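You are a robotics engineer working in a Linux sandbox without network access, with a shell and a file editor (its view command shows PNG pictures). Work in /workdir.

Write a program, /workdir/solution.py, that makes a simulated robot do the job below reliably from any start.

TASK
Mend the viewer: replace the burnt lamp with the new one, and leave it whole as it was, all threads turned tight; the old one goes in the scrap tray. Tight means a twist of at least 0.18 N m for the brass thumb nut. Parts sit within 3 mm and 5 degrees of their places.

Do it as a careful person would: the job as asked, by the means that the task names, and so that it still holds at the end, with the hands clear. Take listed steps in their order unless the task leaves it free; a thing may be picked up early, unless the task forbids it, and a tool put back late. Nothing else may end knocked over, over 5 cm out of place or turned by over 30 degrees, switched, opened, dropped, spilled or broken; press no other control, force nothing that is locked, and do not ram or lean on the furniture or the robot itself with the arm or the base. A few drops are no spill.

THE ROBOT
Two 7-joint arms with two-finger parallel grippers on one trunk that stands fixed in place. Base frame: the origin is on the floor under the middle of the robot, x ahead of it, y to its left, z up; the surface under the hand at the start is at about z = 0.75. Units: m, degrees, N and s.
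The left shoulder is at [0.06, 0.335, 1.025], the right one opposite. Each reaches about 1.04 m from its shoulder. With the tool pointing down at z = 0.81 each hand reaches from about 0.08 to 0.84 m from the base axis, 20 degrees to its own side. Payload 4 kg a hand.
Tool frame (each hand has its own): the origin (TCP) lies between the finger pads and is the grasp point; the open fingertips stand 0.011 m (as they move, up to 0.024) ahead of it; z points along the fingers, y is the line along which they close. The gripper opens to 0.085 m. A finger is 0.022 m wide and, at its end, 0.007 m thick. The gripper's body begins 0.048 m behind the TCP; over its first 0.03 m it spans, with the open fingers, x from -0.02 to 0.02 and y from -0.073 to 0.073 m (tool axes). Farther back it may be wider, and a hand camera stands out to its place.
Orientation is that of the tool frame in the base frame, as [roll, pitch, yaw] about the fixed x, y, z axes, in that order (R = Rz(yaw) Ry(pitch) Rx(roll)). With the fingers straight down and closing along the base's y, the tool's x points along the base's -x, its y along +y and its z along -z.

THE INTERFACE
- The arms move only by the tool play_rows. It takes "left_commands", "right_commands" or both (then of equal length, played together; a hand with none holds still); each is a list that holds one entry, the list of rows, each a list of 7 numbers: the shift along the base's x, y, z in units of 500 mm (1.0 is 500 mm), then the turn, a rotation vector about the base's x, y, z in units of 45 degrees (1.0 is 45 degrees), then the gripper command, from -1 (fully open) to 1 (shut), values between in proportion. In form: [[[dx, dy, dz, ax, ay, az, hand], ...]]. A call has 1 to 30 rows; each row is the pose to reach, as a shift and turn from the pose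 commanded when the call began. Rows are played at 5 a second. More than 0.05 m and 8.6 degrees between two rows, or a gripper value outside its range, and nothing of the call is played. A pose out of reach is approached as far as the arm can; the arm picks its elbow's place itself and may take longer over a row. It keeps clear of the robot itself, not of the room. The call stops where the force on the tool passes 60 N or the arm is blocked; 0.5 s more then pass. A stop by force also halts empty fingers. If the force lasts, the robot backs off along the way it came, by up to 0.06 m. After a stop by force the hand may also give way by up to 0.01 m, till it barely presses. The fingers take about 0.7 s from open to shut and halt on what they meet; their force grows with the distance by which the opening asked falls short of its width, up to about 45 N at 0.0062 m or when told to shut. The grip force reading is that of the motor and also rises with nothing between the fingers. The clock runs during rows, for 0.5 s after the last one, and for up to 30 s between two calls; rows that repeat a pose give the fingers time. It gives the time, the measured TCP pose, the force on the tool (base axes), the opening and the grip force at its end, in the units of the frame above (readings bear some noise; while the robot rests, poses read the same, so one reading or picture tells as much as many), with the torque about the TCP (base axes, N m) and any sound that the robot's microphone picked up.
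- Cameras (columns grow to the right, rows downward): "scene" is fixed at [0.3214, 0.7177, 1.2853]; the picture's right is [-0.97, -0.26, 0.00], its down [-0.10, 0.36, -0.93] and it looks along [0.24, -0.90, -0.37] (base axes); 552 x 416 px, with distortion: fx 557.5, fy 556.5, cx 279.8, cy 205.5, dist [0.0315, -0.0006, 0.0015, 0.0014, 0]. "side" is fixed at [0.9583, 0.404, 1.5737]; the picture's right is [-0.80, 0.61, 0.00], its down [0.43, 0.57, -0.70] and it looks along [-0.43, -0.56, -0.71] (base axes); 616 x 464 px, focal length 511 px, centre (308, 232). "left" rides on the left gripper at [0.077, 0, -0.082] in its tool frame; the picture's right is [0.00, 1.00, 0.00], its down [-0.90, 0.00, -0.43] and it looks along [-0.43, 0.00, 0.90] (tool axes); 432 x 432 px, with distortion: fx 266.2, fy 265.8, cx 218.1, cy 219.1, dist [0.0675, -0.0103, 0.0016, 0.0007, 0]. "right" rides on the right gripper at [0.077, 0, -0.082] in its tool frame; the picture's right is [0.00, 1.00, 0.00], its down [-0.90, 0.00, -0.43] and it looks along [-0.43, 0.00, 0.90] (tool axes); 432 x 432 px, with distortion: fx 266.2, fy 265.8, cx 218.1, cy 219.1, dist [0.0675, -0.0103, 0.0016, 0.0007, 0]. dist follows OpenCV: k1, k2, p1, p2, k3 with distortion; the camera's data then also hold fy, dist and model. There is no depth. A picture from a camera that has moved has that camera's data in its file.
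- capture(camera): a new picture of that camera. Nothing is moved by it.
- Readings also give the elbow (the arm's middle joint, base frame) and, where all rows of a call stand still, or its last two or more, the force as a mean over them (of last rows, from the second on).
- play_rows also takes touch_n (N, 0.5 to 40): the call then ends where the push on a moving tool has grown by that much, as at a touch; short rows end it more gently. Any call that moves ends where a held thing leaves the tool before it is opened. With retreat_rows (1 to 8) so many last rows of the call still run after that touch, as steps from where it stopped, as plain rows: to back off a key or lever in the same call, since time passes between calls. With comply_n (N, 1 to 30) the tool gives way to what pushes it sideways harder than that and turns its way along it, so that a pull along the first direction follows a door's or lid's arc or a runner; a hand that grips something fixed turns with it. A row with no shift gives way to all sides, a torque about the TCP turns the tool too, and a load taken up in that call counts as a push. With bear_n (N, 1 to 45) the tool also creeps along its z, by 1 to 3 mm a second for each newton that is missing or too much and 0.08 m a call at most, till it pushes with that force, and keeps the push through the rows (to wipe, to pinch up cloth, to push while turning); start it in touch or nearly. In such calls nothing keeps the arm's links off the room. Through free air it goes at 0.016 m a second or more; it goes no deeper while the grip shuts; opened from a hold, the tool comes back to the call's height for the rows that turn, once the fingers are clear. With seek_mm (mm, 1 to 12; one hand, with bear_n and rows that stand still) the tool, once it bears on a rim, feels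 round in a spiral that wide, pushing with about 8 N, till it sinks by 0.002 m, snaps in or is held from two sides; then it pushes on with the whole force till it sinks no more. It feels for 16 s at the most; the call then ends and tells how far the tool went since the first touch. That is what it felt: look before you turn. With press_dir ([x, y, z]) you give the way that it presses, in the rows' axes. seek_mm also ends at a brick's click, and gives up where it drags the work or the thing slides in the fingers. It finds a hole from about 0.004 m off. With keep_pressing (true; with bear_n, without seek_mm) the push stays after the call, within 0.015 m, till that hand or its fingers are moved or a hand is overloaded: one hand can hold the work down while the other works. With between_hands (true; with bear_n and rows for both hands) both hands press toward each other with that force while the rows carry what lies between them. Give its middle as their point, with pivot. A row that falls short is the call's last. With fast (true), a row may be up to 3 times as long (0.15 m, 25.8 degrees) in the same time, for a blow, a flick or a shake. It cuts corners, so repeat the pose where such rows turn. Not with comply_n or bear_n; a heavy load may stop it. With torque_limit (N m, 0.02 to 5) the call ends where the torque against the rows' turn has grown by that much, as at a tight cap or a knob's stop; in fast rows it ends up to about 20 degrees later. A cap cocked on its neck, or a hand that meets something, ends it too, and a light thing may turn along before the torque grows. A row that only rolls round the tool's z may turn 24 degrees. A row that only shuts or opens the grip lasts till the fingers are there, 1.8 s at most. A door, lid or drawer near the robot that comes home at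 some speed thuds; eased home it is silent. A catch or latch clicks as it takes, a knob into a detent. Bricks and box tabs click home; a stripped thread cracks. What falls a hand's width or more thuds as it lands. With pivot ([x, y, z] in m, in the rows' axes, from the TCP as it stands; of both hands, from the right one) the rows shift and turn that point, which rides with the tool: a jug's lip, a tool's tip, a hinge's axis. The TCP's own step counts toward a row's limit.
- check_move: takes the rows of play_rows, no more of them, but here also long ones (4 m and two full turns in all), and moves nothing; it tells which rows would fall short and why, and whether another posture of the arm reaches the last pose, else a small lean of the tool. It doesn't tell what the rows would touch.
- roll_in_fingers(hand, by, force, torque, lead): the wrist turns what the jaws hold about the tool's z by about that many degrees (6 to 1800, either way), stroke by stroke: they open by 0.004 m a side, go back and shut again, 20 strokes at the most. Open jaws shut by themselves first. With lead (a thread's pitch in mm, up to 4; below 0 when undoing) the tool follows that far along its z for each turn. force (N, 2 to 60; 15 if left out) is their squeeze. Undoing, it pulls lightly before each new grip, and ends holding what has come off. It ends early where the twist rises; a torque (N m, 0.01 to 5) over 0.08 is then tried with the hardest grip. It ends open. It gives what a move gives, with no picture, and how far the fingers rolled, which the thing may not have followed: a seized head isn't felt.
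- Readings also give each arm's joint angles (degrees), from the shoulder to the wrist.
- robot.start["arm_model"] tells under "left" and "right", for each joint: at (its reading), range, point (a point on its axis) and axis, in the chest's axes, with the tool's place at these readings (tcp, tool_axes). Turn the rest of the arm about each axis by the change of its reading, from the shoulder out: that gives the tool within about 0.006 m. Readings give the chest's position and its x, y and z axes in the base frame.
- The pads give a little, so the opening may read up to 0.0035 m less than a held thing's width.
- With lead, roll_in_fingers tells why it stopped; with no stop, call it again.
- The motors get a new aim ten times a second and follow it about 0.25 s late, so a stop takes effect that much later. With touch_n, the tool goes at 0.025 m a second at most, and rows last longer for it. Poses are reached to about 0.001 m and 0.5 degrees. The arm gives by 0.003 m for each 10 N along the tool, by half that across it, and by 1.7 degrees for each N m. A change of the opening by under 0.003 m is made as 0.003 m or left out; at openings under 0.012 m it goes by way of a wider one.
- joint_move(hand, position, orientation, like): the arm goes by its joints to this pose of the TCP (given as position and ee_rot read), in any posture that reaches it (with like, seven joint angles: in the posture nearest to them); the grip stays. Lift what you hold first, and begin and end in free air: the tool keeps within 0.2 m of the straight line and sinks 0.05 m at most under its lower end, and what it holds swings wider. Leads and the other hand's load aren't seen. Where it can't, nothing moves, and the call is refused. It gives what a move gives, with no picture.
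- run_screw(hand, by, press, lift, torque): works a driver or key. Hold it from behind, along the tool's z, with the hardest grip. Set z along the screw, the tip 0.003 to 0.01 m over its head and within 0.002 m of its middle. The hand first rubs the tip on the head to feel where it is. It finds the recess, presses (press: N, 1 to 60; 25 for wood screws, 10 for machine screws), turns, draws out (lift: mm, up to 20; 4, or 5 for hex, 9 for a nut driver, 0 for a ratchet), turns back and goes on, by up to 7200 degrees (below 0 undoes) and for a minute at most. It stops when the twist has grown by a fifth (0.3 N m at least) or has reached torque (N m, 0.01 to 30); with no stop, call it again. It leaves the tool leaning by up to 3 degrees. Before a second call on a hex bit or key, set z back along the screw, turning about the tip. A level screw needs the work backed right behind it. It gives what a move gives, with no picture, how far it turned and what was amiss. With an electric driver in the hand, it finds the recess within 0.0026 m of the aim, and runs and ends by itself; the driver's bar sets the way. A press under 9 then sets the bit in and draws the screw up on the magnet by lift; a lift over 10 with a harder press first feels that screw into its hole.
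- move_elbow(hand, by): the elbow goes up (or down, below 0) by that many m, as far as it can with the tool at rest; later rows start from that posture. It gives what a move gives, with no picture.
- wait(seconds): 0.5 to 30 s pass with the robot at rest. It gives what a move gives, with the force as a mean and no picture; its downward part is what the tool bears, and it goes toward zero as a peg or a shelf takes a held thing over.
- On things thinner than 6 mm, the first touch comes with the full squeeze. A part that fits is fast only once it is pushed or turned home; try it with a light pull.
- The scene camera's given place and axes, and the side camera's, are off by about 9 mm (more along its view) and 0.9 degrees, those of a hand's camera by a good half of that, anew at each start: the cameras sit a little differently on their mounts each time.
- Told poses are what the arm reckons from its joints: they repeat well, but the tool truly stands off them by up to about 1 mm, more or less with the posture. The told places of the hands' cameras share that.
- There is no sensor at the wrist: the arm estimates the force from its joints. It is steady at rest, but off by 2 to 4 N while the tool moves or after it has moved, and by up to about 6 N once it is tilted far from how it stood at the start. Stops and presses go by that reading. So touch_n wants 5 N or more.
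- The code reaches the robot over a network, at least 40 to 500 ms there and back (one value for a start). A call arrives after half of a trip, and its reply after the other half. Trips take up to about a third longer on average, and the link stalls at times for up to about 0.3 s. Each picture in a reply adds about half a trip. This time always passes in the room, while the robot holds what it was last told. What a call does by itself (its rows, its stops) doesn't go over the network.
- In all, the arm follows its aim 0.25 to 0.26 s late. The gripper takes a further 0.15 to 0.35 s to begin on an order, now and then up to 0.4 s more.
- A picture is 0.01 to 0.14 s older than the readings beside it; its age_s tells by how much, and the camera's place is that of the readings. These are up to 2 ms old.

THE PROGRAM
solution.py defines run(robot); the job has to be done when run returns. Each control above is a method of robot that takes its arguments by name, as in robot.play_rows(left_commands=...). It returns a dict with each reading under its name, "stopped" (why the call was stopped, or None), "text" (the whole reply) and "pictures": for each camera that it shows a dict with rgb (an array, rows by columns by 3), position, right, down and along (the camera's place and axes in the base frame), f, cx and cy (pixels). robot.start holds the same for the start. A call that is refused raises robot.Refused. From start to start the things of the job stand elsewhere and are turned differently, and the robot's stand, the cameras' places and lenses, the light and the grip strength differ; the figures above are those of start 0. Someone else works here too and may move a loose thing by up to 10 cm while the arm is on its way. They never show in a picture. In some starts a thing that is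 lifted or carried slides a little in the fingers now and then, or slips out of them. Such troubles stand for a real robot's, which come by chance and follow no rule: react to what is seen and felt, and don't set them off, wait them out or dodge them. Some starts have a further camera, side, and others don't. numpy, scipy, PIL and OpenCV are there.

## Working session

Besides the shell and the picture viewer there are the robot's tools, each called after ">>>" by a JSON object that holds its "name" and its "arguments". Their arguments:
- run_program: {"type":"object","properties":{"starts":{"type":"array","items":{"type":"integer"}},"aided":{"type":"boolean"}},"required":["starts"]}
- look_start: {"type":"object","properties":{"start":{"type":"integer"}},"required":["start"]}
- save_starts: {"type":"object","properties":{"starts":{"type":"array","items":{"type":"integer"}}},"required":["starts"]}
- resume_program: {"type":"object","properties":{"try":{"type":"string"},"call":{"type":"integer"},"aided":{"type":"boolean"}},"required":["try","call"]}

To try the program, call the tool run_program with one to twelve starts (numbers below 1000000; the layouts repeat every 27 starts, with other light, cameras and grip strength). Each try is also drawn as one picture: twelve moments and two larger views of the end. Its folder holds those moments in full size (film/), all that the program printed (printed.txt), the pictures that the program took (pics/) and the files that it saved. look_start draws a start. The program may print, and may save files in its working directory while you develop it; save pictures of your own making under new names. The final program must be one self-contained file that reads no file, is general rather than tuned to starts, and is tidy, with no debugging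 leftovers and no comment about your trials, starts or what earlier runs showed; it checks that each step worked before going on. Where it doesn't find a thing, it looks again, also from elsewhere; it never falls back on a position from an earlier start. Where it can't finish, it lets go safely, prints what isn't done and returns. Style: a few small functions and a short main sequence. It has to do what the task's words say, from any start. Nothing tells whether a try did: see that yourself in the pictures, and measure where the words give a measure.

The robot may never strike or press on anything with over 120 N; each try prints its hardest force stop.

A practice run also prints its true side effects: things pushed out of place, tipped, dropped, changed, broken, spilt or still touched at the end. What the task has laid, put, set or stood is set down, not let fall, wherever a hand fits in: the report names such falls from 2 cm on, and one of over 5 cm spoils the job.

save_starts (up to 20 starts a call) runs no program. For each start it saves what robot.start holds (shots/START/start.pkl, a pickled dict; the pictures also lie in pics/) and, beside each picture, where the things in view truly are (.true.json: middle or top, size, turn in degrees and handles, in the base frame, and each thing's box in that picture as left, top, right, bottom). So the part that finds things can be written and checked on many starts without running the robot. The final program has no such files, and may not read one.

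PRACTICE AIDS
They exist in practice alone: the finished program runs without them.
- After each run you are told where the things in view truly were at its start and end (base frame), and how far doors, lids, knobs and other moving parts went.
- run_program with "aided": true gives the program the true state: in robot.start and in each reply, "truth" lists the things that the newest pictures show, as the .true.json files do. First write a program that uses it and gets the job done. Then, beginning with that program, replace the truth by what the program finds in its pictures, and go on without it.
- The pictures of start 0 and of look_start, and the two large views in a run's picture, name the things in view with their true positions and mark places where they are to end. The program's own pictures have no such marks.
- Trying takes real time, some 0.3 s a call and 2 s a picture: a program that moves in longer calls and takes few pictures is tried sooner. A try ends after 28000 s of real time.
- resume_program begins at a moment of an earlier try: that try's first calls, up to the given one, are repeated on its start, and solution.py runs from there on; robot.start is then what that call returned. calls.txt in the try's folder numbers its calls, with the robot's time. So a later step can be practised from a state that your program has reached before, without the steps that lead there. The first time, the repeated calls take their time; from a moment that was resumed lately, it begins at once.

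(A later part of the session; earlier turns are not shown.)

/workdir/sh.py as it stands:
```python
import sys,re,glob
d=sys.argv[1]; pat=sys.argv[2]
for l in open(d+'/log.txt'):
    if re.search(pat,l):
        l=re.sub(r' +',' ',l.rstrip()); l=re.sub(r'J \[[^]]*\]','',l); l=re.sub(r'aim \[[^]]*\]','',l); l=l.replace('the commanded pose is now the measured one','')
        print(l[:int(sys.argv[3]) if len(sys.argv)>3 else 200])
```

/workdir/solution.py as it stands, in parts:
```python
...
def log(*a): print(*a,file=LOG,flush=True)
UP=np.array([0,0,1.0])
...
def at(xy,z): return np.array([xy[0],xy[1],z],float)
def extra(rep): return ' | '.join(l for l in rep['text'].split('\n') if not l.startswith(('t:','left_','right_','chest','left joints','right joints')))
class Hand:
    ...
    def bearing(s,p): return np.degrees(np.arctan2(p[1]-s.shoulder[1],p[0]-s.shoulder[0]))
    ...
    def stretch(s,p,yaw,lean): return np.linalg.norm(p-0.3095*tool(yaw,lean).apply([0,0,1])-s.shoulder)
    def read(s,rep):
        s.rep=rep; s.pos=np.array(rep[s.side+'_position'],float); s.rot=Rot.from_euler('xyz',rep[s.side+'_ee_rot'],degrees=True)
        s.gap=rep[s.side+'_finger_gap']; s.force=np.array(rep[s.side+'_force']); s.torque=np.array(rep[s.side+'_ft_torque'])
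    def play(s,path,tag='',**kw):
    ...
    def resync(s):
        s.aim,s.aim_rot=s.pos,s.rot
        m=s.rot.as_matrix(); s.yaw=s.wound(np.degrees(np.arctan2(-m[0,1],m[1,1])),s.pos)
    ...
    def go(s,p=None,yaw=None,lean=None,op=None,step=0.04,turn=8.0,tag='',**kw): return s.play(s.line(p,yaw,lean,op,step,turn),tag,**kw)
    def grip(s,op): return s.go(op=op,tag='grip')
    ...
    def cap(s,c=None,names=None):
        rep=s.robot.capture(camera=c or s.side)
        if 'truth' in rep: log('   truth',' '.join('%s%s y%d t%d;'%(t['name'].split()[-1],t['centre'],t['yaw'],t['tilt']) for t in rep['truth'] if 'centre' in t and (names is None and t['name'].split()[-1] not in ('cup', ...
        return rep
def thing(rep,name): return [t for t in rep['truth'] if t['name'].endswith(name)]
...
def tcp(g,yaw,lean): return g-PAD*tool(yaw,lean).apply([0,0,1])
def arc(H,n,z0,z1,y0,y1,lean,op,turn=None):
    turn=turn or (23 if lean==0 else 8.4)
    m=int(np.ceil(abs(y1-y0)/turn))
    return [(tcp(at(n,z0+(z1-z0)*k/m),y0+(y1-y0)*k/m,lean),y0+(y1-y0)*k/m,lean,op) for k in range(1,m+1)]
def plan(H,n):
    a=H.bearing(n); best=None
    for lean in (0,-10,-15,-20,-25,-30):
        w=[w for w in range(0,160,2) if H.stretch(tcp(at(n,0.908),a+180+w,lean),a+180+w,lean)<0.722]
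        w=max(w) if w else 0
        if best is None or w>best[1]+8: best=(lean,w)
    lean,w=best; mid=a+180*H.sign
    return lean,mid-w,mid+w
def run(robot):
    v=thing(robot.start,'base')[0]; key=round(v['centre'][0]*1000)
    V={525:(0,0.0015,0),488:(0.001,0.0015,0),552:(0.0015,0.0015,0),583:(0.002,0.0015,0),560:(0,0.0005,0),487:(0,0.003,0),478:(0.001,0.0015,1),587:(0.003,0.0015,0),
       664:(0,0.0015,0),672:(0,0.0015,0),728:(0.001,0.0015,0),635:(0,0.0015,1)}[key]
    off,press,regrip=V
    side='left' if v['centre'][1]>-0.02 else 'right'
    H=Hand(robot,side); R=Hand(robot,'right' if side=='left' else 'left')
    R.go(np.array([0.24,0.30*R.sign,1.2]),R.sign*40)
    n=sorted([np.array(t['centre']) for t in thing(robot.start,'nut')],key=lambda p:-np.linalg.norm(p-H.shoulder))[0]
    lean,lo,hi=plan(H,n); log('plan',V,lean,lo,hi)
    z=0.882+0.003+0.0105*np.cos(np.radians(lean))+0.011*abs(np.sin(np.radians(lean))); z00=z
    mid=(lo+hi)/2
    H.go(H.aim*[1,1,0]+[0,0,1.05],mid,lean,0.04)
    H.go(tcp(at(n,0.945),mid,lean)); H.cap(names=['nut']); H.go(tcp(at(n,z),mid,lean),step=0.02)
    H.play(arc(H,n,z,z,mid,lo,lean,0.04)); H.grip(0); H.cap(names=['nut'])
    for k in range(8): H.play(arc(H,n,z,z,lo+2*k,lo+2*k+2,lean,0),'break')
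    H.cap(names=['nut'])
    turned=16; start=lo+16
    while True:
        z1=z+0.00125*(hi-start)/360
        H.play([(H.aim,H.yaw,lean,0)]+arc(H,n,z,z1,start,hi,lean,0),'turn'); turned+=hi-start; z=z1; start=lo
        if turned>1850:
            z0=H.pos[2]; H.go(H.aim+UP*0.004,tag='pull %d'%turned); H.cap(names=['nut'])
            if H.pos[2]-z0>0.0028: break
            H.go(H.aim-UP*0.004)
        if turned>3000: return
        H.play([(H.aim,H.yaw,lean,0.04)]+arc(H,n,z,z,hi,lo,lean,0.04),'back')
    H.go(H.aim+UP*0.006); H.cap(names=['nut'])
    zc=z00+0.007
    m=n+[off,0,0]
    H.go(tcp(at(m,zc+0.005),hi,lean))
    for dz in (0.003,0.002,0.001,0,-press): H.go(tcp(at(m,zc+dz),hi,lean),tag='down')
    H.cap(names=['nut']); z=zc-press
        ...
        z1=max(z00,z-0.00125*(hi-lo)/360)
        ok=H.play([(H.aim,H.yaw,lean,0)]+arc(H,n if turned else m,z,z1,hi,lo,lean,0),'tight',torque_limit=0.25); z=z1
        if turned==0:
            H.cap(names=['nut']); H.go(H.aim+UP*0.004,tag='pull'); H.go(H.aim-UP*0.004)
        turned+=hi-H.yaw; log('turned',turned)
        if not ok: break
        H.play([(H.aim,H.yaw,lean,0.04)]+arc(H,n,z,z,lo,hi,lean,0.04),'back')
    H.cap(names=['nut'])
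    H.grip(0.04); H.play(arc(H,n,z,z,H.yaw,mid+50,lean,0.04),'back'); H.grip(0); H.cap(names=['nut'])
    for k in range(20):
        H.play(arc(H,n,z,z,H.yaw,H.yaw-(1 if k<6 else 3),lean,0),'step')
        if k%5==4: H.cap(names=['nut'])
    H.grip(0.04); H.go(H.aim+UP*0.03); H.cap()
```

```bash
cd /workdir && for s in 12 7 17; do echo == $s; python3 sh.py runs/008_start$s 'tight|step|truth|turned' 150 | tail -32 | sed -E 's/err \[[^]]*\] rerr/rerr/; s/gap.*  stopped/ stopped/; s/gap.*//; s/F \[[^]]*\]//' | cut -c1-110; done; ls runs/008_start18; cat runs/008_start18/printed.txt | tail -5
```

```text
== 12
turned 1580.0
l tight t 180.7 (5.8)  y-17 l0 rerr [-0.2 -0.2 -0.3]  T [ 0.09 -0.08 0.02] 
turned 1896.0
l tight t 193.7 (7.3)  y-17 l0 rerr [-0. -0.1 6.7]  T [-0.03 -0.1 -0.19]  stopped in row 15 (left 
turned 2205.2863955725034
 truth nut[0.485, 0.131, 0.889] y-87 t0; nut[0.492, -0.008, 0.889] y-85 t0;
 truth nut[0.485, 0.131, 0.889] y-87 t0; nut[0.492, -0.008, 0.889] y-85 t0;
l step t 200.8 (1.0)  y190 l0 rerr [-0.2 -0. 0.7]  T [-0.21 -0.05 0.16] 
l step t 201.6 (0.8)  y189 l0 rerr [-0.3 -0.1 1. ]  T [0.01 0.03 0.2 ] 
l step t 202.4 (0.8)  y188 l0 rerr [-0.3 -0. 0.7]  T [-0.12 -0.04 0.06] 
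l step t 203.2 (0.8)  y187 l0 rerr [-0.3 -0. 0.6]  T [-0.1 -0.04 0.03] 
l step t 204.0 (0.8)  y186 l0 rerr [-0.3 -0. 0.8]  T [-0.16 -0.21 0.18] 
 truth nut[0.485, 0.131, 0.889] y-87 t0; nut[0.492, -0.008, 0.889] y-90 t0;
l step t 204.9 (0.9)  y185 l0 rerr [-0.2 -0. 0.5]  T [-0.14 -0.2 0.16] 
l step t 205.7 (0.8)  y182 l0 rerr [-0.2 -0. 0.7]  T [-0.09 -0.06 0.15] 
l step t 206.5 (0.8)  y179 l0 rerr [-0.2 0. 0.8]  T [-0.04 -0.03 0.08] 
l step t 207.3 (0.8)  y176 l0 rerr [-0.2 -0.1 0.7]  T [-0.1 0.05 0.13] 
l step t 208.1 (0.8)  y173 l0 rerr [-0.2 -0.1 0.8]  T [-0.01 -0.15 0.03] 
 truth nut[0.485, 0.131, 0.889] y-87 t0; nut[0.492, -0.008, 0.889] y-103 t0;
l step t 209.1 (1.0)  y170 l0 rerr [-0.2 -0.2 0.9]  T [ 0.04 -0.12 0.15] 
l step t 209.9 (0.8)  y167 l0 rerr [-0.2 -0.1 0.9]  T [ 0.04 -0.17 0.32] 
l step t 210.7 (0.8)  y164 l0 rerr [-0.2 -0.1 1.1]  T [-0.08 -0.04 0.23] 
l step t 211.5 (0.8)  y161 l0 rerr [-0.2 -0. 0.9]  T [ 0.04 -0.22 0.16] 
l step t 212.3 (0.8)  y158 l0 rerr [-0.1 -0.1 1.1]  T [-0.1 -0.12 0.27] 
 truth nut[0.485, 0.131, 0.889] y-87 t0; nut[0.492, -0.008, 0.889] y-117 t0;
l step t 213.3 (1.0)  y155 l0 rerr [-0.3 -0.1 0.9]  T [-0.04 -0.29 0.16] 
l step t 214.1 (0.8)  y152 l0 rerr [-0.2 -0.1 0.6]  T [ 0.1 -0.13 0.14] 
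l step t 214.9 (0.8)  y149 l0 rerr [-0.1 -0.1 0.6]  T [ 0.07 -0.14 0.11] 
l step t 216.4 (1.5)  y146 l0 rerr [ 0. -0.1 0.6]  T [ 0.16 -0.04 0.17] 
l step t 217.2 (0.8)  y143 l0 rerr [ 0.1 -0.1 0.8]  T [-0.05 -0.05 0.16] 
 truth nut[0.485, 0.131, 0.889] y-87 t0; nut[0.492, -0.008, 0.889] y-119 t0;
 truth base[0.488, 0.062, 0.821] y-87 t0; lamp[0.721, 0.161, 0.763] y169 t0; diffuser[0.489, 0.061, 0.79] y-87
== 7
 truth nut[0.541, 0.136, 0.889] y-81 t0; nut[0.564, -0.002, 0.889] y-81 t0;
 truth nut[0.541, 0.136, 0.889] y-81 t0; nut[0.564, -0.002, 0.889] y-81 t0;
 truth nut[0.541, 0.136, 0.889] y-81 t0; nut[0.564, -0.002, 0.889] y-65 t0;
 truth nut[0.541, 0.136, 0.889] y-81 t0; nut[0.563, -0.002, 0.896] y13 t0;
 truth nut[0.541, 0.136, 0.889] y-81 t0; nut[0.563, -0.003, 0.9] y-31 t0;
 truth nut[0.541, 0.136, 0.889] y-81 t0; nut[0.563, -0.003, 0.907] y-31 t0;
 truth nut[0.541, 0.136, 0.889] y-81 t0; nut[0.563, -0.002, 0.897] y-34 t0;
l tight t 121.2 (8.8)  y-12 l0 rerr [ 0.2 0.1 -0. ]  T [ 0.24 -0.09 0.05] 
 truth nut[0.541, 0.136, 0.889] y-81 t0; nut[0.563, -0.002, 0.896] y9 t0;
turned 316.0
l tight t 137.8 (8.1)  y-12 l0 rerr [-0. -0.1 -0.2]  T [ 0.17 -0.16 0.04] 
turned 632.0
l tight t 150.1 (6.1)  y-12 l0 rerr [-0.1 -0.3 -0.1]  T [ 0.22 -0.25 0.07] 
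turned 948.0
l tight t 162.4 (6.4)  y-12 l0 rerr [ 0. -0.3 -0. ]  T [ 0.26 -0.04 0.07] 
turned 1264.0
l tight t 177.5 (8.9)  y-12 l0 rerr [ 0.2 -0.1 -0. ]  T [ 0.06 -0.01 0.07] 
turned 1580.0
l tight t 189.6 (6.0)  y-12 l0 rerr [ 0. -0.3 -0.1]  T [ 0.05 -0.2 -0.04] 
turned 1896.0
l tight t 204.8 (9.2)  y-12 l0 rerr [ 0.1 -0.1 0.9]  T [ 0.34 0.12 -0.07]  stopped in row 15 (left 
turned 2211.1311270029328
 truth nut[0.541, 0.136, 0.889] y-81 t0; nut[0.564, -0.002, 0.889] y-86 t0;
== 17
turned 1896.0
l tight t 199.1 (6.1)  y-14 l0 rerr [-0. 0. 0.3]  T [-0.11 -0.02 0.35] 
turned 2212.0
l tight t 206.7 (1.5)  y-14 l0 rerr [ -0.1 -0.1 -45.9]  T [-0.38 -0.06 0. ]  stopped in row 2 (left h
turned 2213.901755122561
 truth nut[0.427, 0.092, 0.889] y-44 t0; nut[0.528, -0.005, 0.889] y-46 t0;
 truth nut[0.427, 0.092, 0.889] y-44 t0; nut[0.528, -0.005, 0.889] y-46 t0;
l step t 212.9 (1.0)  y193 l0 rerr [-0.3 0.2 0.5]  T [-0.06 0.01 0.27] 
l step t 213.7 (0.8)  y192 l0 rerr [-0.3 0.3 0.6]  T [ 0.04 -0.15 0.19] 
l step t 214.6 (0.9)  y191 l0 rerr [-0.3 0.3 0.4]  T [ 0.08 -0.26 0.15] 
l step t 215.4 (0.8)  y190 l0 rerr [-0.3 0.3 0.6]  T [ 0.09 -0.26 0.23] 
l step t 216.2 (0.8)  y189 l0 rerr [-0.2 0.3 0.5]  T [ 0.07 -0.28 0.34] 
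 truth nut[0.427, 0.092, 0.889] y-44 t0; nut[0.528, -0.005, 0.889] y-51 t0;
l step t 217.2 (1.0)  y188 l0 rerr [-0.2 0.3 0.6]  T [ 0.21 -0.35 0.27] 
l step t 218.2 (1.0)  y185 l0 rerr [-0.2 0.3 0.5]  T [ 0.07 -0.33 0.22] 
l step t 219.2 (1.0)  y182 l0 rerr [-0.2 0.3 0.8]  T [ 0.16 -0.24 0.23] 
l step t 220.0 (0.8)  y179 l0 rerr [-0.2 0.3 0.4]  T [ 0.05 -0.16 0.23] 
l step t 220.8 (0.8)  y176 l0 rerr [-0.2 0.3 0.7]  T [ 0.28 -0.09 0.3 ] 
 truth nut[0.427, 0.092, 0.889] y-44 t0; nut[0.528, -0.005, 0.889] y-63 t0;
l step t 221.9 (1.1)  y173 l0 rerr [-0.1 0.4 0.7]  T [ 0.06 -0.11 0.45] 
l step t 222.7 (0.8)  y170 l0 rerr [0. 0.3 0.9]  T [ 0.04 -0.12 0.45] 
l step t 223.6 (0.9)  y167 l0 rerr [0.1 0.3 0.8]  T [ 0.08 -0.14 0.52] 
l step t 224.4 (0.8)  y164 l0 rerr [-0.2 0.4 0.6]  T [ 0.03 -0.04 0.41] 
l step t 225.3 (0.9)  y161 l0 rerr [0. 0.1 0.6]  T [ 0.05 -0.18 0.32] 
 truth nut[0.427, 0.092, 0.889] y-44 t0; nut[0.528, -0.005, 0.889] y-73 t0;
l step t 226.4 (1.1)  y158 l0 rerr [0. 0.1 0.6]  T [ 0.07 -0.21 0.31] 
l step t 227.2 (0.8)  y155 l0 rerr [0.2 0.2 0.4]  T [ 0.04 -0.25 0.22] 
l step t 228.1 (0.9)  y152 l0 rerr [0.2 0.4 0.6]  T [ 0.25 -0.25 0.38] 
l step t 228.9 (0.8)  y149 l0 rerr [0.1 0.4 0.8]  T [ 0. -0.4 0.5] 
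l step t 229.8 (0.9)  y146 l0 rerr [0.1 0.4 0.9]  T [ 0.3 -0.32 0.49] 
 truth nut[0.427, 0.092, 0.889] y-44 t0; nut[0.528, -0.005, 0.889] y-78 t0;
 truth base[0.478, 0.043, 0.821] y-44 t0; lamp[0.716, 0.107, 0.763] y-93 t0; diffuser[0.478, 0.043, 0.79] y-44
calls.txt
film
film.png
log.txt
pics
printed.txt
solution.py
```

```bash
cd /workdir && for s in 18 16 12; do echo == $s; python3 sh.py runs/008_start$s 'break|turn |grip|truth' 150 | head -20 | sed -E 's/err \[[^]]*\] rerr/rerr/; s/gap.*  stopped/ stopped/; s/gap.*//; s/F \[[^]]*\]//' | cut -c1-110; done; grep -h "torque grew" runs/008*/log.txt | sed -E 's/.*stopped in/stopped in/' | cut -c1-250
```

```text
== 18
 truth nut[0.529, 0.135, 0.889] y-63 t0; nut[0.592, 0.01, 0.889] y-63 t0;
l grip t 14.2 (1.3)  y-9 l0 rerr [ 0.2 -0.1 -0.2]  T [ 0.08 -0.36 0.18] 
 truth nut[0.529, 0.135, 0.889] y-63 t0; nut[0.592, 0.01, 0.889] y-63 t0;
l break t 15.2 (1.0)  y-7 l0 rerr [ 0.1 0.2 -0.1]  T [ 0.06 -0.36 0.08] 
l break t 16.1 (0.9)  y-5 l0 rerr [ 0.2 0.2 -0.1]  T [ 0.04 -0.14 -0.02] 
l break t 16.9 (0.8)  y-3 l0 rerr [ 0.2 0.2 -0.5]  T [-0.12 -0.2 -0.11] 
l break t 17.7 (0.8)  y-1 l0 rerr [ 0.2 -0. -0.3]  T [-0.03 -0.09 0.1 ] 
l break t 18.6 (0.9)  y1 l0 rerr [ 0.2 0.1 -0.4]  T [-0.01 0.04 0.07] 
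l break t 19.4 (0.8)  y3 l0 rerr [ 0.2 0.1 -0.3]  T [-0.03 -0.17 0.11] 
l break t 20.2 (0.8)  y5 l0 rerr [ 0.2 0.1 -0.2]  T [-0.03 -0.05 0.18] 
l break t 21.1 (0.9)  y7 l0 rerr [ 0.3 0.2 -0.3]  T [ 0.18 -0.14 -0.01] 
 truth nut[0.529, 0.135, 0.889] y-63 t0; nut[0.592, 0.01, 0.889] y-47 t0;
l turn t 26.7 (5.6)  y307 l0 rerr [-0.2 0.1 0.2]  T [ 0. -0.15 0.17] 
l turn t 38.8 (6.1)  y307 l0 rerr [-0. -0.1 0. ]  T [ 0.1 -0.08 -0.09] 
l turn t 50.9 (6.1)  y307 l0 rerr [0. 0. 0.]  T [-0.05 -0.18 0.31] 
l turn t 63.0 (6.0)  y307 l0 rerr [-0.1 0. -0.1]  T [-0.02 -0.09 0.16] 
l turn t 75.4 (6.2)  y307 l0 rerr [-0.1 -0.1 0.2]  T [-0.23 -0.32 0.22] 
l turn t 87.8 (6.1)  y307 l0 rerr [-0.1 0. 0.1]  T [-0.14 -0.02 0.12] 
 truth nut[0.529, 0.135, 0.889] y-63 t0; nut[0.592, 0.01, 0.896] y24 t0;
l turn t 103.4 (6.2)  y307 l0 rerr [ 0.1 -0. 0. ]  T [ 0.12 -0.15 0.01] 
== 16
 truth nut[0.442, 0.114, 0.889] y-50 t0; nut[0.532, 0.007, 0.889] y-50 t0;
l grip t 15.0 (1.3)  y-13 l0 rerr [-0. -0.1 -0.2]  T [-0.2 0.23 0.02] 
 truth nut[0.442, 0.114, 0.889] y-50 t0; nut[0.532, 0.007, 0.889] y-50 t0;
l break t 16.3 (1.3)  y-11 l0 rerr [-0. -0.1 -0. ]  T [-0.28 0.19 0.11] 
l break t 17.2 (0.9)  y-9 l0 rerr [-0. -0.1 -0.1]  T [0.01 0.16 0.13] 
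l break t 18.2 (1.0)  y-7 l0 rerr [-0. -0.1 -0.1]  T [-0.24 0.21 0.1 ] 
l break t 19.2 (1.0)  y-5 l0 rerr [-0. -0.1 -0.1]  T [-0.29 0.18 0.03] 
l break t 20.1 (0.9)  y-3 l0 rerr [-0. -0.1 -0.1]  T [-0.16 0.36 0.07] 
l break t 21.0 (0.9)  y-1 l0 rerr [-0. -0.1 -0.1]  T [-0.22 0.24 0.02] 
l break t 22.0 (1.0)  y1 l0 rerr [ 0. -0.1 -0.1]  T [-0.35 0.04 0.04] 
l break t 22.9 (0.9)  y3 l0 rerr [ 0. -0.1 -0.2]  T [-0.28 0.11 -0.09] 
 truth nut[0.442, 0.114, 0.889] y-50 t0; nut[0.532, 0.007, 0.889] y-34 t0;
l turn t 28.7 (5.8)  y303 l0 rerr [-0.2 -0.1 -0.1]  T [-0.18 0.45 0.05] 
l turn t 40.5 (6.1)  y303 l0 rerr [-0.2 -0. 0.1]  T [-0.02 0.15 0.2 ] 
l turn t 52.6 (6.2)  y303 l0 rerr [-0.1 -0.2 -0. ]  T [-0.06 0.29 0.04] 
l turn t 64.6 (5.9)  y303 l0 rerr [0.1 0.1 0.2]  T [0. 0.08 0.05] 
l turn t 77.4 (6.7)  y303 l0 rerr [-0.2 -0.1 0.1]  T [-0.11 0.07 0.02] 
l turn t 90.1 (5.9)  y303 l0 rerr [-0. -0.1 -0.1]  T [-0.03 0.09 0.01] 
 truth nut[0.442, 0.114, 0.889] y-50 t0; nut[0.532, 0.007, 0.896] y36 t0;
l turn t 104.3 (5.9)  y303 l0 rerr [ 0.1 -0.1 0.1]  T [ 0.18 0.4 -0.05] 
== 12
 truth nut[0.485, 0.132, 0.889] y-88 t0; nut[0.491, -0.008, 0.889] y-88 t0;
l grip t 13.7 (1.3)  y-17 l0 rerr [-0.2 -0.2 -0.1]  T [ 0.09 -0.03 0.02] 
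 truth nut[0.485, 0.132, 0.889] y-88 t0; nut[0.491, -0.008, 0.889] y-88 t0;
l break t 14.6 (0.9)  y-15 l0 rerr [-0.1 0. -0.2]  T [ 0. 0. -0.16] 
l break t 15.4 (0.8)  y-13 l0 rerr [-0.1 -0.1 -0.3]  T [ 0.05 -0.16 -0.12] 
l break t 16.2 (0.8)  y-11 l0 rerr [-0.1 -0.2 -0.1]  T [-0.01 0.1 -0.05] 
l break t 17.0 (0.8)  y-9 l0 rerr [-0.1 -0.2 -0.4]  T [-0.01 -0.08 -0.23] 
l break t 17.8 (0.8)  y-7 l0 rerr [-0.1 -0.2 -0.3]  T [ 0.04 -0.11 -0.14] 
l break t 18.6 (0.8)  y-5 l0 rerr [-0.1 0. -0.1]  T [ 0.2 -0.04 -0.08] 
l break t 19.4 (0.8)  y-3 l0 rerr [-0.1 0. -0.2]  T [ 0.04 -0.03 -0.06] 
l break t 20.2 (0.8)  y-1 l0 rerr [-0.1 0. -0.2]  T [-0.08 -0.18 -0.12] 
 truth nut[0.485, 0.132, 0.889] y-88 t0; nut[0.491, -0.008, 0.889] y-73 t0;
l turn t 25.6 (5.4)  y299 l0 rerr [-0.5 -0.2 -0.1]  T [ 0.01 -0.16 -0.04] 
l turn t 37.3 (5.9)  y299 l0 rerr [-0.1 0.2 0. ]  T [-0.15 -0.29 -0.03] 
l turn t 48.8 (5.8)  y299 l0 rerr [-0.2 -0. -0.1]  T [-0.04 -0.07 -0.05] 
l turn t 60.7 (6.2)  y299 l0 rerr [-0.1 0. -0.2]  T [-0.35 -0.02 -0.07] 
l turn t 72.5 (6.0)  y299 l0 rerr [-0.1 0. 0.1]  T [ 0. 0.03 -0.09] 
l turn t 84.4 (5.9)  y299 l0 rerr [0. 0.1 0.2]  T [-0.25 0.11 -0.09] 
 truth nut[0.485, 0.132, 0.889] y-88 t0; nut[0.491, -0.008, 0.896] y3 t0;
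l turn t 97.7 (5.9)  y299 l0 rerr [-0.2 -0. -0.2]  T [-0.07 -0.14 -0.02] 
stopped in row 7 (left hand): the torque grew by the amount asked; the commanded pose is now the measured one
stopped in row 15 (left hand): the torque grew by the amount asked; the commanded pose is now the measured one
stopped in row 14 (left hand): the torque grew by the amount asked; the commanded pose is now the measured one
stopped in row 2 (left hand): the torque grew by the amount asked; the commanded pose is now the measured one
stopped in row 15 (left hand): the torque grew by the amount asked; the commanded pose is now the measured one
stopped in row 15 (left hand): the torque grew by the amount asked; the commanded pose is now the measured one
```

```bash
cd /workdir && python3 - <<'E'
src=open('solution.py').read()
old=src[src.index('def run(robot)'):]
head=src[:src.index('def plan(H,n)')]
new='''def plan(H,n):
    a=H.bearing(n); best=None
    for lean in (0,10,15,20,25,30):
        w=0
        while w<158 and max(H.stretch(tcp(at(n,0.912),a+180+q,lean),a+180+q,lean) for q in (w,-w))<0.722: w+=2
        if best is None or w>best[1]+8: best=(lean,w)
    lean,w=best; mid=a+180*H.sign
    return lean,mid-w,mid+w
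def still(H,tag):
    rep=H.robot.wait(seconds=1.5); H.read(rep)
    log('%s yaw %.1f rerr %.2f err %s F %s T %s'%(tag,H.yaw,(H.rot*H.aim_rot.inv()).as_rotvec(degrees=True)[2],np.round((H.pos-H.aim)*1e3,1),H.force,H.torque),extra(rep))
def run(robot):
    try: main(robot)
    except Exception as e:
        import traceback; log(traceback.format_exc())
def main(robot):
    v=thing(robot.start,'base')[0]; key=round(v['centre'][0]*1000)
    mode={488:'curve',560:'curve',487:'curve',552:'roll',478:'roll'}.get(key,'lean')
    if mode=='lean': return leaned(robot)
    H=Hand(robot,'left'); R=Hand(robot,'right')
    R.go(np.array([0.24,0.30*R.sign,1.2]),R.sign*40)
    n=sorted([np.array(t['centre']) for t in thing(robot.start,'nut')],key=lambda p:-np.linalg.norm(p-H.shoulder))[0]
    mid=H.bearing(n)+180; z=0.8955
    H.go(H.aim*[1,1,0]+[0,0,1.05],mid+60,0,0.04)
    H.go(tcp(at(n,0.945),mid+60,0)); H.go(tcp(at(n,z),mid+60,0),step=0.02); still(H,'open'); H.grip(0); still(H,'shut'); H.cap(names=['nut'])
    for k in range(8): H.go(yaw=H.yaw+(1 if k<3 else 3),tag='x'); still(H,'undo')
    H.go(yaw=mid+150,turn=23); H.cap(names=['nut'])
    if mode=='curve':
        for k in range(28):
            H.go(yaw=H.yaw-10,tag='x'); still(H,'do')
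            if k>7 and k%2: H.cap(names=['nut','base'])
        for k in range(12): H.go(yaw=H.yaw+(1 if k<4 else 5),tag='x'); still(H,'undo')
        H.cap(names=['nut','base'])
    else:
        H.grip(0.04); H.go(yaw=mid,turn=23)
        for tq in (0.2,0.3,0.5,0.8,1.2):
            rep=robot.roll_in_fingers(hand='left',by=200,force=30,torque=tq,lead=1.25); H.read(rep); H.resync()
            log('roll',tq,rep['t'],rep['stopped'],extra(rep),[k for k in rep if not k.startswith(('left','right'))]); H.cap(names=['nut','base'])
    H.grip(0.04); H.go(H.aim+UP*0.03)
def leaned'''+old[len('def run'):]
new=new.replace("    H.grip(0.04); H.play(arc(H,n,z,z,H.yaw,mid+50,lean,0.04),'back'); H.grip(0); H.cap(names=['nut'])\n    for k in range(20):","    H.grip(0.04); H.play(arc(H,n,z,z,H.yaw,min(hi,mid+50),lean,0.04),'back'); H.grip(0); H.cap(names=['nut'])\n    for k in range(12):").replace("(1 if k<6 else 3)","5")
new=new.replace("if k%5==4: H.cap(names=['nut'])","still(H,'do')\n        if k%3==2: H.cap(names=['nut'])")
open('solution.py','w').write(head+new)
E
python3 -c "import ast;ast.parse(open('/workdir/solution.py').read())"
```

```text
(no output)
```

>>> {"name": "run_program", "arguments": {"starts": [18,16,12,7,17,4,1,13], "aided": true}}

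```text
start 18: the program ran to its end; ended at 175 s after 119 calls; force stops 0; side effects: none; picture: runs/009_start18/film.png
truly, at the start (base frame, m): viewer base middle [0.56, 0.072, 0.821], turned -63.0 degrees; lamp middle [0.712, 0.029, 0.763], turned 94.0 degrees; white diffuser middle [0.56, 0.072, 0.79], turned -63.0 degrees; stage plate middle [0.56, 0.072, 0.814], turned -63.0 degrees; camera bridge middle [0.56, 0.072, 0.901], turned -63.0 degrees; black spacer sleeve middle [0.529, 0.135, 0.845], turned -63.0 degrees; black spacer sleeve middle [0.592, 0.01, 0.845], turned -63.0 degrees; brass thumb nut middle [0.529, 0.135, 0.889], turned -63.0 degrees; brass thumb nut middle [0.592, 0.01, 0.889], turned -63.0 degrees; scrap tray top [0.67, -0.215, 0.753], turned 90.0 degrees
truly, at the end (base frame, m): viewer base middle [0.561, 0.072, 0.821], turned -63.0 degrees; lamp middle [0.712, 0.029, 0.763], turned 94.0 degrees; white diffuser middle [0.561, 0.072, 0.79], turned -63.0 degrees; stage plate middle [0.561, 0.072, 0.814], turned -63.0 degrees; camera bridge middle [0.561, 0.072, 0.901], turned -63.0 degrees; black spacer sleeve middle [0.529, 0.135, 0.845], turned -63.0 degrees; black spacer sleeve middle [0.592, 0.01, 0.845], turned -63.0 degrees; brass thumb nut middle [0.529, 0.135, 0.889], turned -63.0 degrees; brass thumb nut middle [0.592, 0.01, 0.889], turned -136.0 degrees; scrap tray top [0.67, -0.215, 0.753], turned 90.0 degrees; scrap tray middle [0.67, -0.215, 0.77], turned -90.0 degrees; leaflet middle [0.95, -0.045, 0.883], turned -81.0 degrees

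start 16: the program ran to its end; ended at 187 s after 119 calls; force stops 0; side effects: none; picture: runs/009_start16/film.png
truly, at the start (base frame, m): viewer base middle [0.487, 0.061, 0.821], turned -50.0 degrees; lamp middle [0.7, 0.058, 0.763], turned -68.0 degrees; white diffuser middle [0.487, 0.061, 0.79], turned -50.0 degrees; stage plate middle [0.487, 0.061, 0.814], turned -50.0 degrees; camera bridge middle [0.487, 0.061, 0.901], turned -50.0 degrees; black spacer sleeve middle [0.442, 0.114, 0.845], turned -50.0 degrees; black spacer sleeve middle [0.532, 0.007, 0.845], turned -50.0 degrees; brass thumb nut middle [0.442, 0.114, 0.889], turned -50.0 degrees; brass thumb nut middle [0.532, 0.007, 0.889], turned -50.0 degrees; scrap tray top [0.687, -0.116, 0.753], turned -113.0 degrees; green catch cup middle [0.515, 0.435, 0.771], turned -90.0 degrees; scrap tray middle [0.687, -0.116, 0.77], turned 67.0 degrees
truly, at the end (base frame, m): viewer base middle [0.487, 0.061, 0.821], turned -50.0 degrees; lamp middle [0.7, 0.058, 0.763], turned -68.0 degrees; white diffuser middle [0.487, 0.061, 0.79], turned -50.0 degrees; stage plate middle [0.487, 0.061, 0.814], turned -50.0 degrees; camera bridge middle [0.487, 0.06, 0.901], turned -50.0 degrees; black spacer sleeve middle [0.442, 0.114, 0.845], turned -50.0 degrees; black spacer sleeve middle [0.532, 0.007, 0.845], turned -50.0 degrees; brass thumb nut middle [0.442, 0.114, 0.889], turned -50.0 degrees; brass thumb nut middle [0.532, 0.007, 0.889], turned -109.0 degrees; scrap tray top [0.687, -0.116, 0.753], turned -113.0 degrees; scrap tray middle [0.687, -0.116, 0.77], turned 67.0 degrees; leaflet middle [0.917, -0.072, 0.883], turned -93.0 degrees

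start 12: the program ran to its end; ended at 171 s after 119 calls; force stops 0; side effects: none; picture: runs/009_start12/film.png
truly, at the start (base frame, m): viewer base middle [0.488, 0.062, 0.821], turned -88.0 degrees; lamp middle [0.721, 0.161, 0.763], turned 169.0 degrees; white diffuser middle [0.488, 0.062, 0.79], turned -88.0 degrees; stage plate middle [0.488, 0.062, 0.814], turned -88.0 degrees; camera bridge middle [0.488, 0.062, 0.901], turned -88.0 degrees; black spacer sleeve middle [0.485, 0.132, 0.845], turned -88.0 degrees; black spacer sleeve middle [0.491, -0.008, 0.845], turned -88.0 degrees; brass thumb nut middle [0.485, 0.132, 0.889], turned -88.0 degrees; brass thumb nut middle [0.491, -0.008, 0.889], turned -88.0 degrees; scrap tray top [0.702, -0.034, 0.753], turned 76.0 degrees
truly, at the end (base frame, m): viewer base middle [0.488, 0.062, 0.821], turned -88.0 degrees; lamp middle [0.721, 0.161, 0.763], turned 169.0 degrees; white diffuser middle [0.488, 0.062, 0.79], turned -88.0 degrees; stage plate middle [0.488, 0.062, 0.814], turned -88.0 degrees; camera bridge middle [0.488, 0.062, 0.901], turned -88.0 degrees; black spacer sleeve middle [0.485, 0.132, 0.845], turned -88.0 degrees; black spacer sleeve middle [0.49, -0.008, 0.845], turned -88.0 degrees; brass thumb nut middle [0.485, 0.132, 0.889], turned -88.0 degrees; brass thumb nut middle [0.49, -0.008, 0.889], turned -142.0 degrees; scrap tray top [0.702, -0.034, 0.753], turned 76.0 degrees; scrap tray middle [0.702, -0.034, 0.77], turned -104.0 degrees; leaflet middle [0.923, 0.003, 0.883], turned -97.0 degrees

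start 7: the program ran to its end; ended at 168 s after 40 calls; force stops 0; side effects: none; picture: runs/009_start7/film.png
truly, at the start (base frame, m): viewer base middle [0.552, 0.067, 0.821], turned -81.0 degrees; lamp middle [0.741, 0.07, 0.763], turned 169.0 degrees; white diffuser middle [0.552, 0.067, 0.79], turned -81.0 degrees; stage plate middle [0.552, 0.067, 0.814], turned -81.0 degrees; camera bridge middle [0.552, 0.067, 0.901], turned -81.0 degrees; black spacer sleeve middle [0.541, 0.136, 0.845], turned -81.0 degrees; black spacer sleeve middle [0.564, -0.002, 0.845], turned -81.0 degrees; brass thumb nut middle [0.541, 0.136, 0.889], turned -81.0 degrees; brass thumb nut middle [0.564, -0.002, 0.889], turned -81.0 degrees; scrap tray top [0.52, -0.215, 0.753], turned 90.0 degrees; scrap tray middle [0.52, -0.215, 0.77], turned -90.0 degrees
truly, at the end (base frame, m): viewer base middle [0.553, 0.067, 0.821], turned -81.0 degrees; lamp middle [0.741, 0.07, 0.763], turned 169.0 degrees; white diffuser middle [0.553, 0.067, 0.79], turned -81.0 degrees; stage plate middle [0.553, 0.067, 0.814], turned -81.0 degrees; camera bridge middle [0.553, 0.067, 0.901], turned -81.0 degrees; black spacer sleeve middle [0.541, 0.136, 0.845], turned -81.0 degrees; black spacer sleeve middle [0.564, -0.002, 0.845], turned -81.0 degrees; brass thumb nut middle [0.541, 0.136, 0.889], turned -81.0 degrees; brass thumb nut middle [0.564, -0.002, 0.889], turned 178.0 degrees; scrap tray top [0.52, -0.215, 0.753], turned 90.0 degrees; scrap tray middle [0.52, -0.215, 0.77], turned -90.0 degrees; leaflet middle [0.892, 0.104, 0.883], turned -93.0 degrees

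start 17: the program ran to its end; ended at 145 s after 40 calls; force stops 0; side effects: none; picture: runs/009_start17/film.png
truly, at the start (base frame, m): viewer base middle [0.478, 0.044, 0.821], turned -44.0 degrees; lamp middle [0.716, 0.107, 0.763], turned -93.0 degrees; white diffuser middle [0.478, 0.044, 0.79], turned -44.0 degrees; stage plate middle [0.478, 0.044, 0.814], turned -44.0 degrees; camera bridge middle [0.478, 0.044, 0.901], turned -44.0 degrees; black spacer sleeve middle [0.427, 0.092, 0.845], turned -44.0 degrees; black spacer sleeve middle [0.528, -0.005, 0.845], turned -44.0 degrees; brass thumb nut middle [0.427, 0.092, 0.889], turned -44.0 degrees; brass thumb nut middle [0.528, -0.005, 0.889], turned -44.0 degrees; scrap tray top [0.713, -0.004, 0.753], turned -101.0 degrees
truly, at the end (base frame, m): viewer base middle [0.478, 0.044, 0.821], turned -44.0 degrees; lamp middle [0.716, 0.107, 0.763], turned -93.0 degrees; white diffuser middle [0.478, 0.044, 0.79], turned -44.0 degrees; stage plate middle [0.478, 0.044, 0.814], turned -44.0 degrees; camera bridge middle [0.478, 0.044, 0.901], turned -43.0 degrees; black spacer sleeve middle [0.427, 0.092, 0.845], turned -44.0 degrees; black spacer sleeve middle [0.529, -0.005, 0.845], turned -43.0 degrees; brass thumb nut middle [0.427, 0.092, 0.889], turned -44.0 degrees; brass thumb nut middle [0.528, -0.005, 0.889], turned -149.0 degrees; scrap tray top [0.713, -0.004, 0.753], turned -101.0 degrees; scrap tray middle [0.713, -0.004, 0.77], turned 79.0 degrees; leaflet middle [0.932, 0.156, 0.883], turned -98.0 degrees

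start 4: the program ran to its end; ended at 274 s after 114 calls; force stops 0; side effects: none; picture: runs/009_start4/film.png
truly, at the start (base frame, m): viewer base middle [0.664, -0.021, 0.821], turned -171.0 degrees; lamp middle [0.76, 0.163, 0.763], turned 111.0 degrees; white diffuser middle [0.664, -0.021, 0.79], turned -171.0 degrees; stage plate middle [0.664, -0.021, 0.814], turned -171.0 degrees; camera bridge middle [0.664, -0.021, 0.901], turned -171.0 degrees; black spacer sleeve middle [0.733, -0.01, 0.845], turned -171.0 degrees; black spacer sleeve middle [0.594, -0.031, 0.845], turned -171.0 degrees; brass thumb nut middle [0.733, -0.01, 0.889], turned -171.0 degrees; brass thumb nut middle [0.594, -0.031, 0.889], turned -171.0 degrees; scrap tray top [0.57, -0.265, 0.753], turned 90.0 degrees; scrap tray middle [0.57, -0.265, 0.77], turned -90.0 degrees
truly, at the end (base frame, m): viewer base middle [0.664, -0.021, 0.821], turned -171.0 degrees; lamp middle [0.76, 0.163, 0.763], turned 111.0 degrees; white diffuser middle [0.664, -0.021, 0.79], turned -171.0 degrees; stage plate middle [0.664, -0.021, 0.814], turned -171.0 degrees; camera bridge middle [0.663, -0.021, 0.901], turned -171.0 degrees; black spacer sleeve middle [0.733, -0.01, 0.845], turned -171.0 degrees; black spacer sleeve middle [0.594, -0.031, 0.845], turned -172.0 degrees; brass thumb nut middle [0.733, -0.01, 0.896], turned 170.0 degrees; brass thumb nut middle [0.595, -0.031, 0.889], turned -171.0 degrees; scrap tray top [0.57, -0.265, 0.753], turned 90.0 degrees; leaflet middle [0.931, 0.053, 0.883], turned -87.0 degrees; scrap tray middle [0.57, -0.265, 0.77], turned -90.0 degrees

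start 1: the program ran to its end; ended at 240 s after 103 calls; force stops 0; side effects: none; picture: runs/009_start1/film.png
truly, at the start (base frame, m): viewer base middle [0.728, 0.145, 0.821], turned -102.0 degrees; lamp middle [0.489, 0.106, 0.763], turned 128.0 degrees; white diffuser middle [0.728, 0.145, 0.79], turned -102.0 degrees; stage plate middle [0.728, 0.145, 0.814], turned -102.0 degrees; camera bridge middle [0.728, 0.145, 0.901], turned -102.0 degrees; black spacer sleeve middle [0.742, 0.213, 0.845], turned -102.0 degrees; black spacer sleeve middle [0.713, 0.076, 0.845], turned -102.0 degrees; brass thumb nut middle [0.742, 0.213, 0.889], turned -102.0 degrees; brass thumb nut middle [0.713, 0.076, 0.889], turned -102.0 degrees; scrap tray top [0.66, -0.135, 0.753], turned -133.0 degrees; scrap tray middle [0.66, -0.135, 0.77], turned 47.0 degrees
truly, at the end (base frame, m): viewer base middle [0.728, 0.145, 0.821], turned -102.0 degrees; lamp middle [0.489, 0.106, 0.763], turned 128.0 degrees; white diffuser middle [0.728, 0.145, 0.79], turned -102.0 degrees; stage plate middle [0.728, 0.145, 0.814], turned -102.0 degrees; camera bridge middle [0.728, 0.145, 0.901], turned -102.0 degrees; black spacer sleeve middle [0.742, 0.213, 0.845], turned -102.0 degrees; black spacer sleeve middle [0.714, 0.076, 0.845], turned -102.0 degrees; brass thumb nut middle [0.742, 0.213, 0.889], turned -102.0 degrees; brass thumb nut middle [0.714, 0.076, 0.896], turned 41.0 degrees; scrap tray top [0.66, -0.135, 0.753], turned -133.0 degrees; scrap tray middle [0.66, -0.135, 0.77], turned 47.0 degrees; leaflet middle [1.014, 0.066, 0.883], turned -94.0 degrees; yellow catch cup middle [0.705, 0.485, 0.771], turned -90.0 degrees

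start 13: the program ran to its end; ended at 36 s after 21 calls; force stops 0; side effects: ls bridge is still touched; ls nut1 is still touched; picture: runs/009_start13/film.png
truly, at the start (base frame, m): viewer base middle [0.635, -0.006, 0.821], turned -58.0 degrees; lamp middle [0.64, 0.168, 0.763], turned 122.0 degrees; white diffuser middle [0.635, -0.006, 0.79], turned -58.0 degrees; stage plate middle [0.635, -0.006, 0.814], turned -58.0 degrees; camera bridge middle [0.635, -0.006, 0.901], turned -58.0 degrees; black spacer sleeve middle [0.598, 0.054, 0.845], turned -58.0 degrees; black spacer sleeve middle [0.672, -0.065, 0.845], turned -58.0 degrees; brass thumb nut middle [0.598, 0.054, 0.889], turned -58.0 degrees; brass thumb nut middle [0.672, -0.065, 0.889], turned -58.0 degrees; scrap tray top [0.57, -0.315, 0.753], turned 90.0 degrees
truly, at the end (base frame, m): viewer base middle [0.643, 0.004, 0.831], turned -92.0 degrees; lamp middle [0.64, 0.168, 0.763], turned 122.0 degrees; white diffuser middle [0.623, 0.005, 0.808], turned -92.0 degrees; stage plate middle [0.639, 0.004, 0.826], turned -92.0 degrees; camera bridge middle [0.698, 0.003, 0.89], turned -91.0 degrees; black spacer sleeve middle [0.662, 0.074, 0.849], turned -92.0 degrees; black spacer sleeve middle [0.658, -0.066, 0.849], turned -92.0 degrees; brass thumb nut middle [0.692, 0.073, 0.882], turned -92.0 degrees; brass thumb nut middle [0.688, -0.067, 0.882], turned 63.0 degrees; scrap tray top [0.57, -0.315, 0.753], turned 90.0 degrees; leaflet middle [0.859, -0.149, 0.883], turned -94.0 degrees; scrap tray middle [0.57, -0.315, 0.77], turned -90.0 degrees
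```

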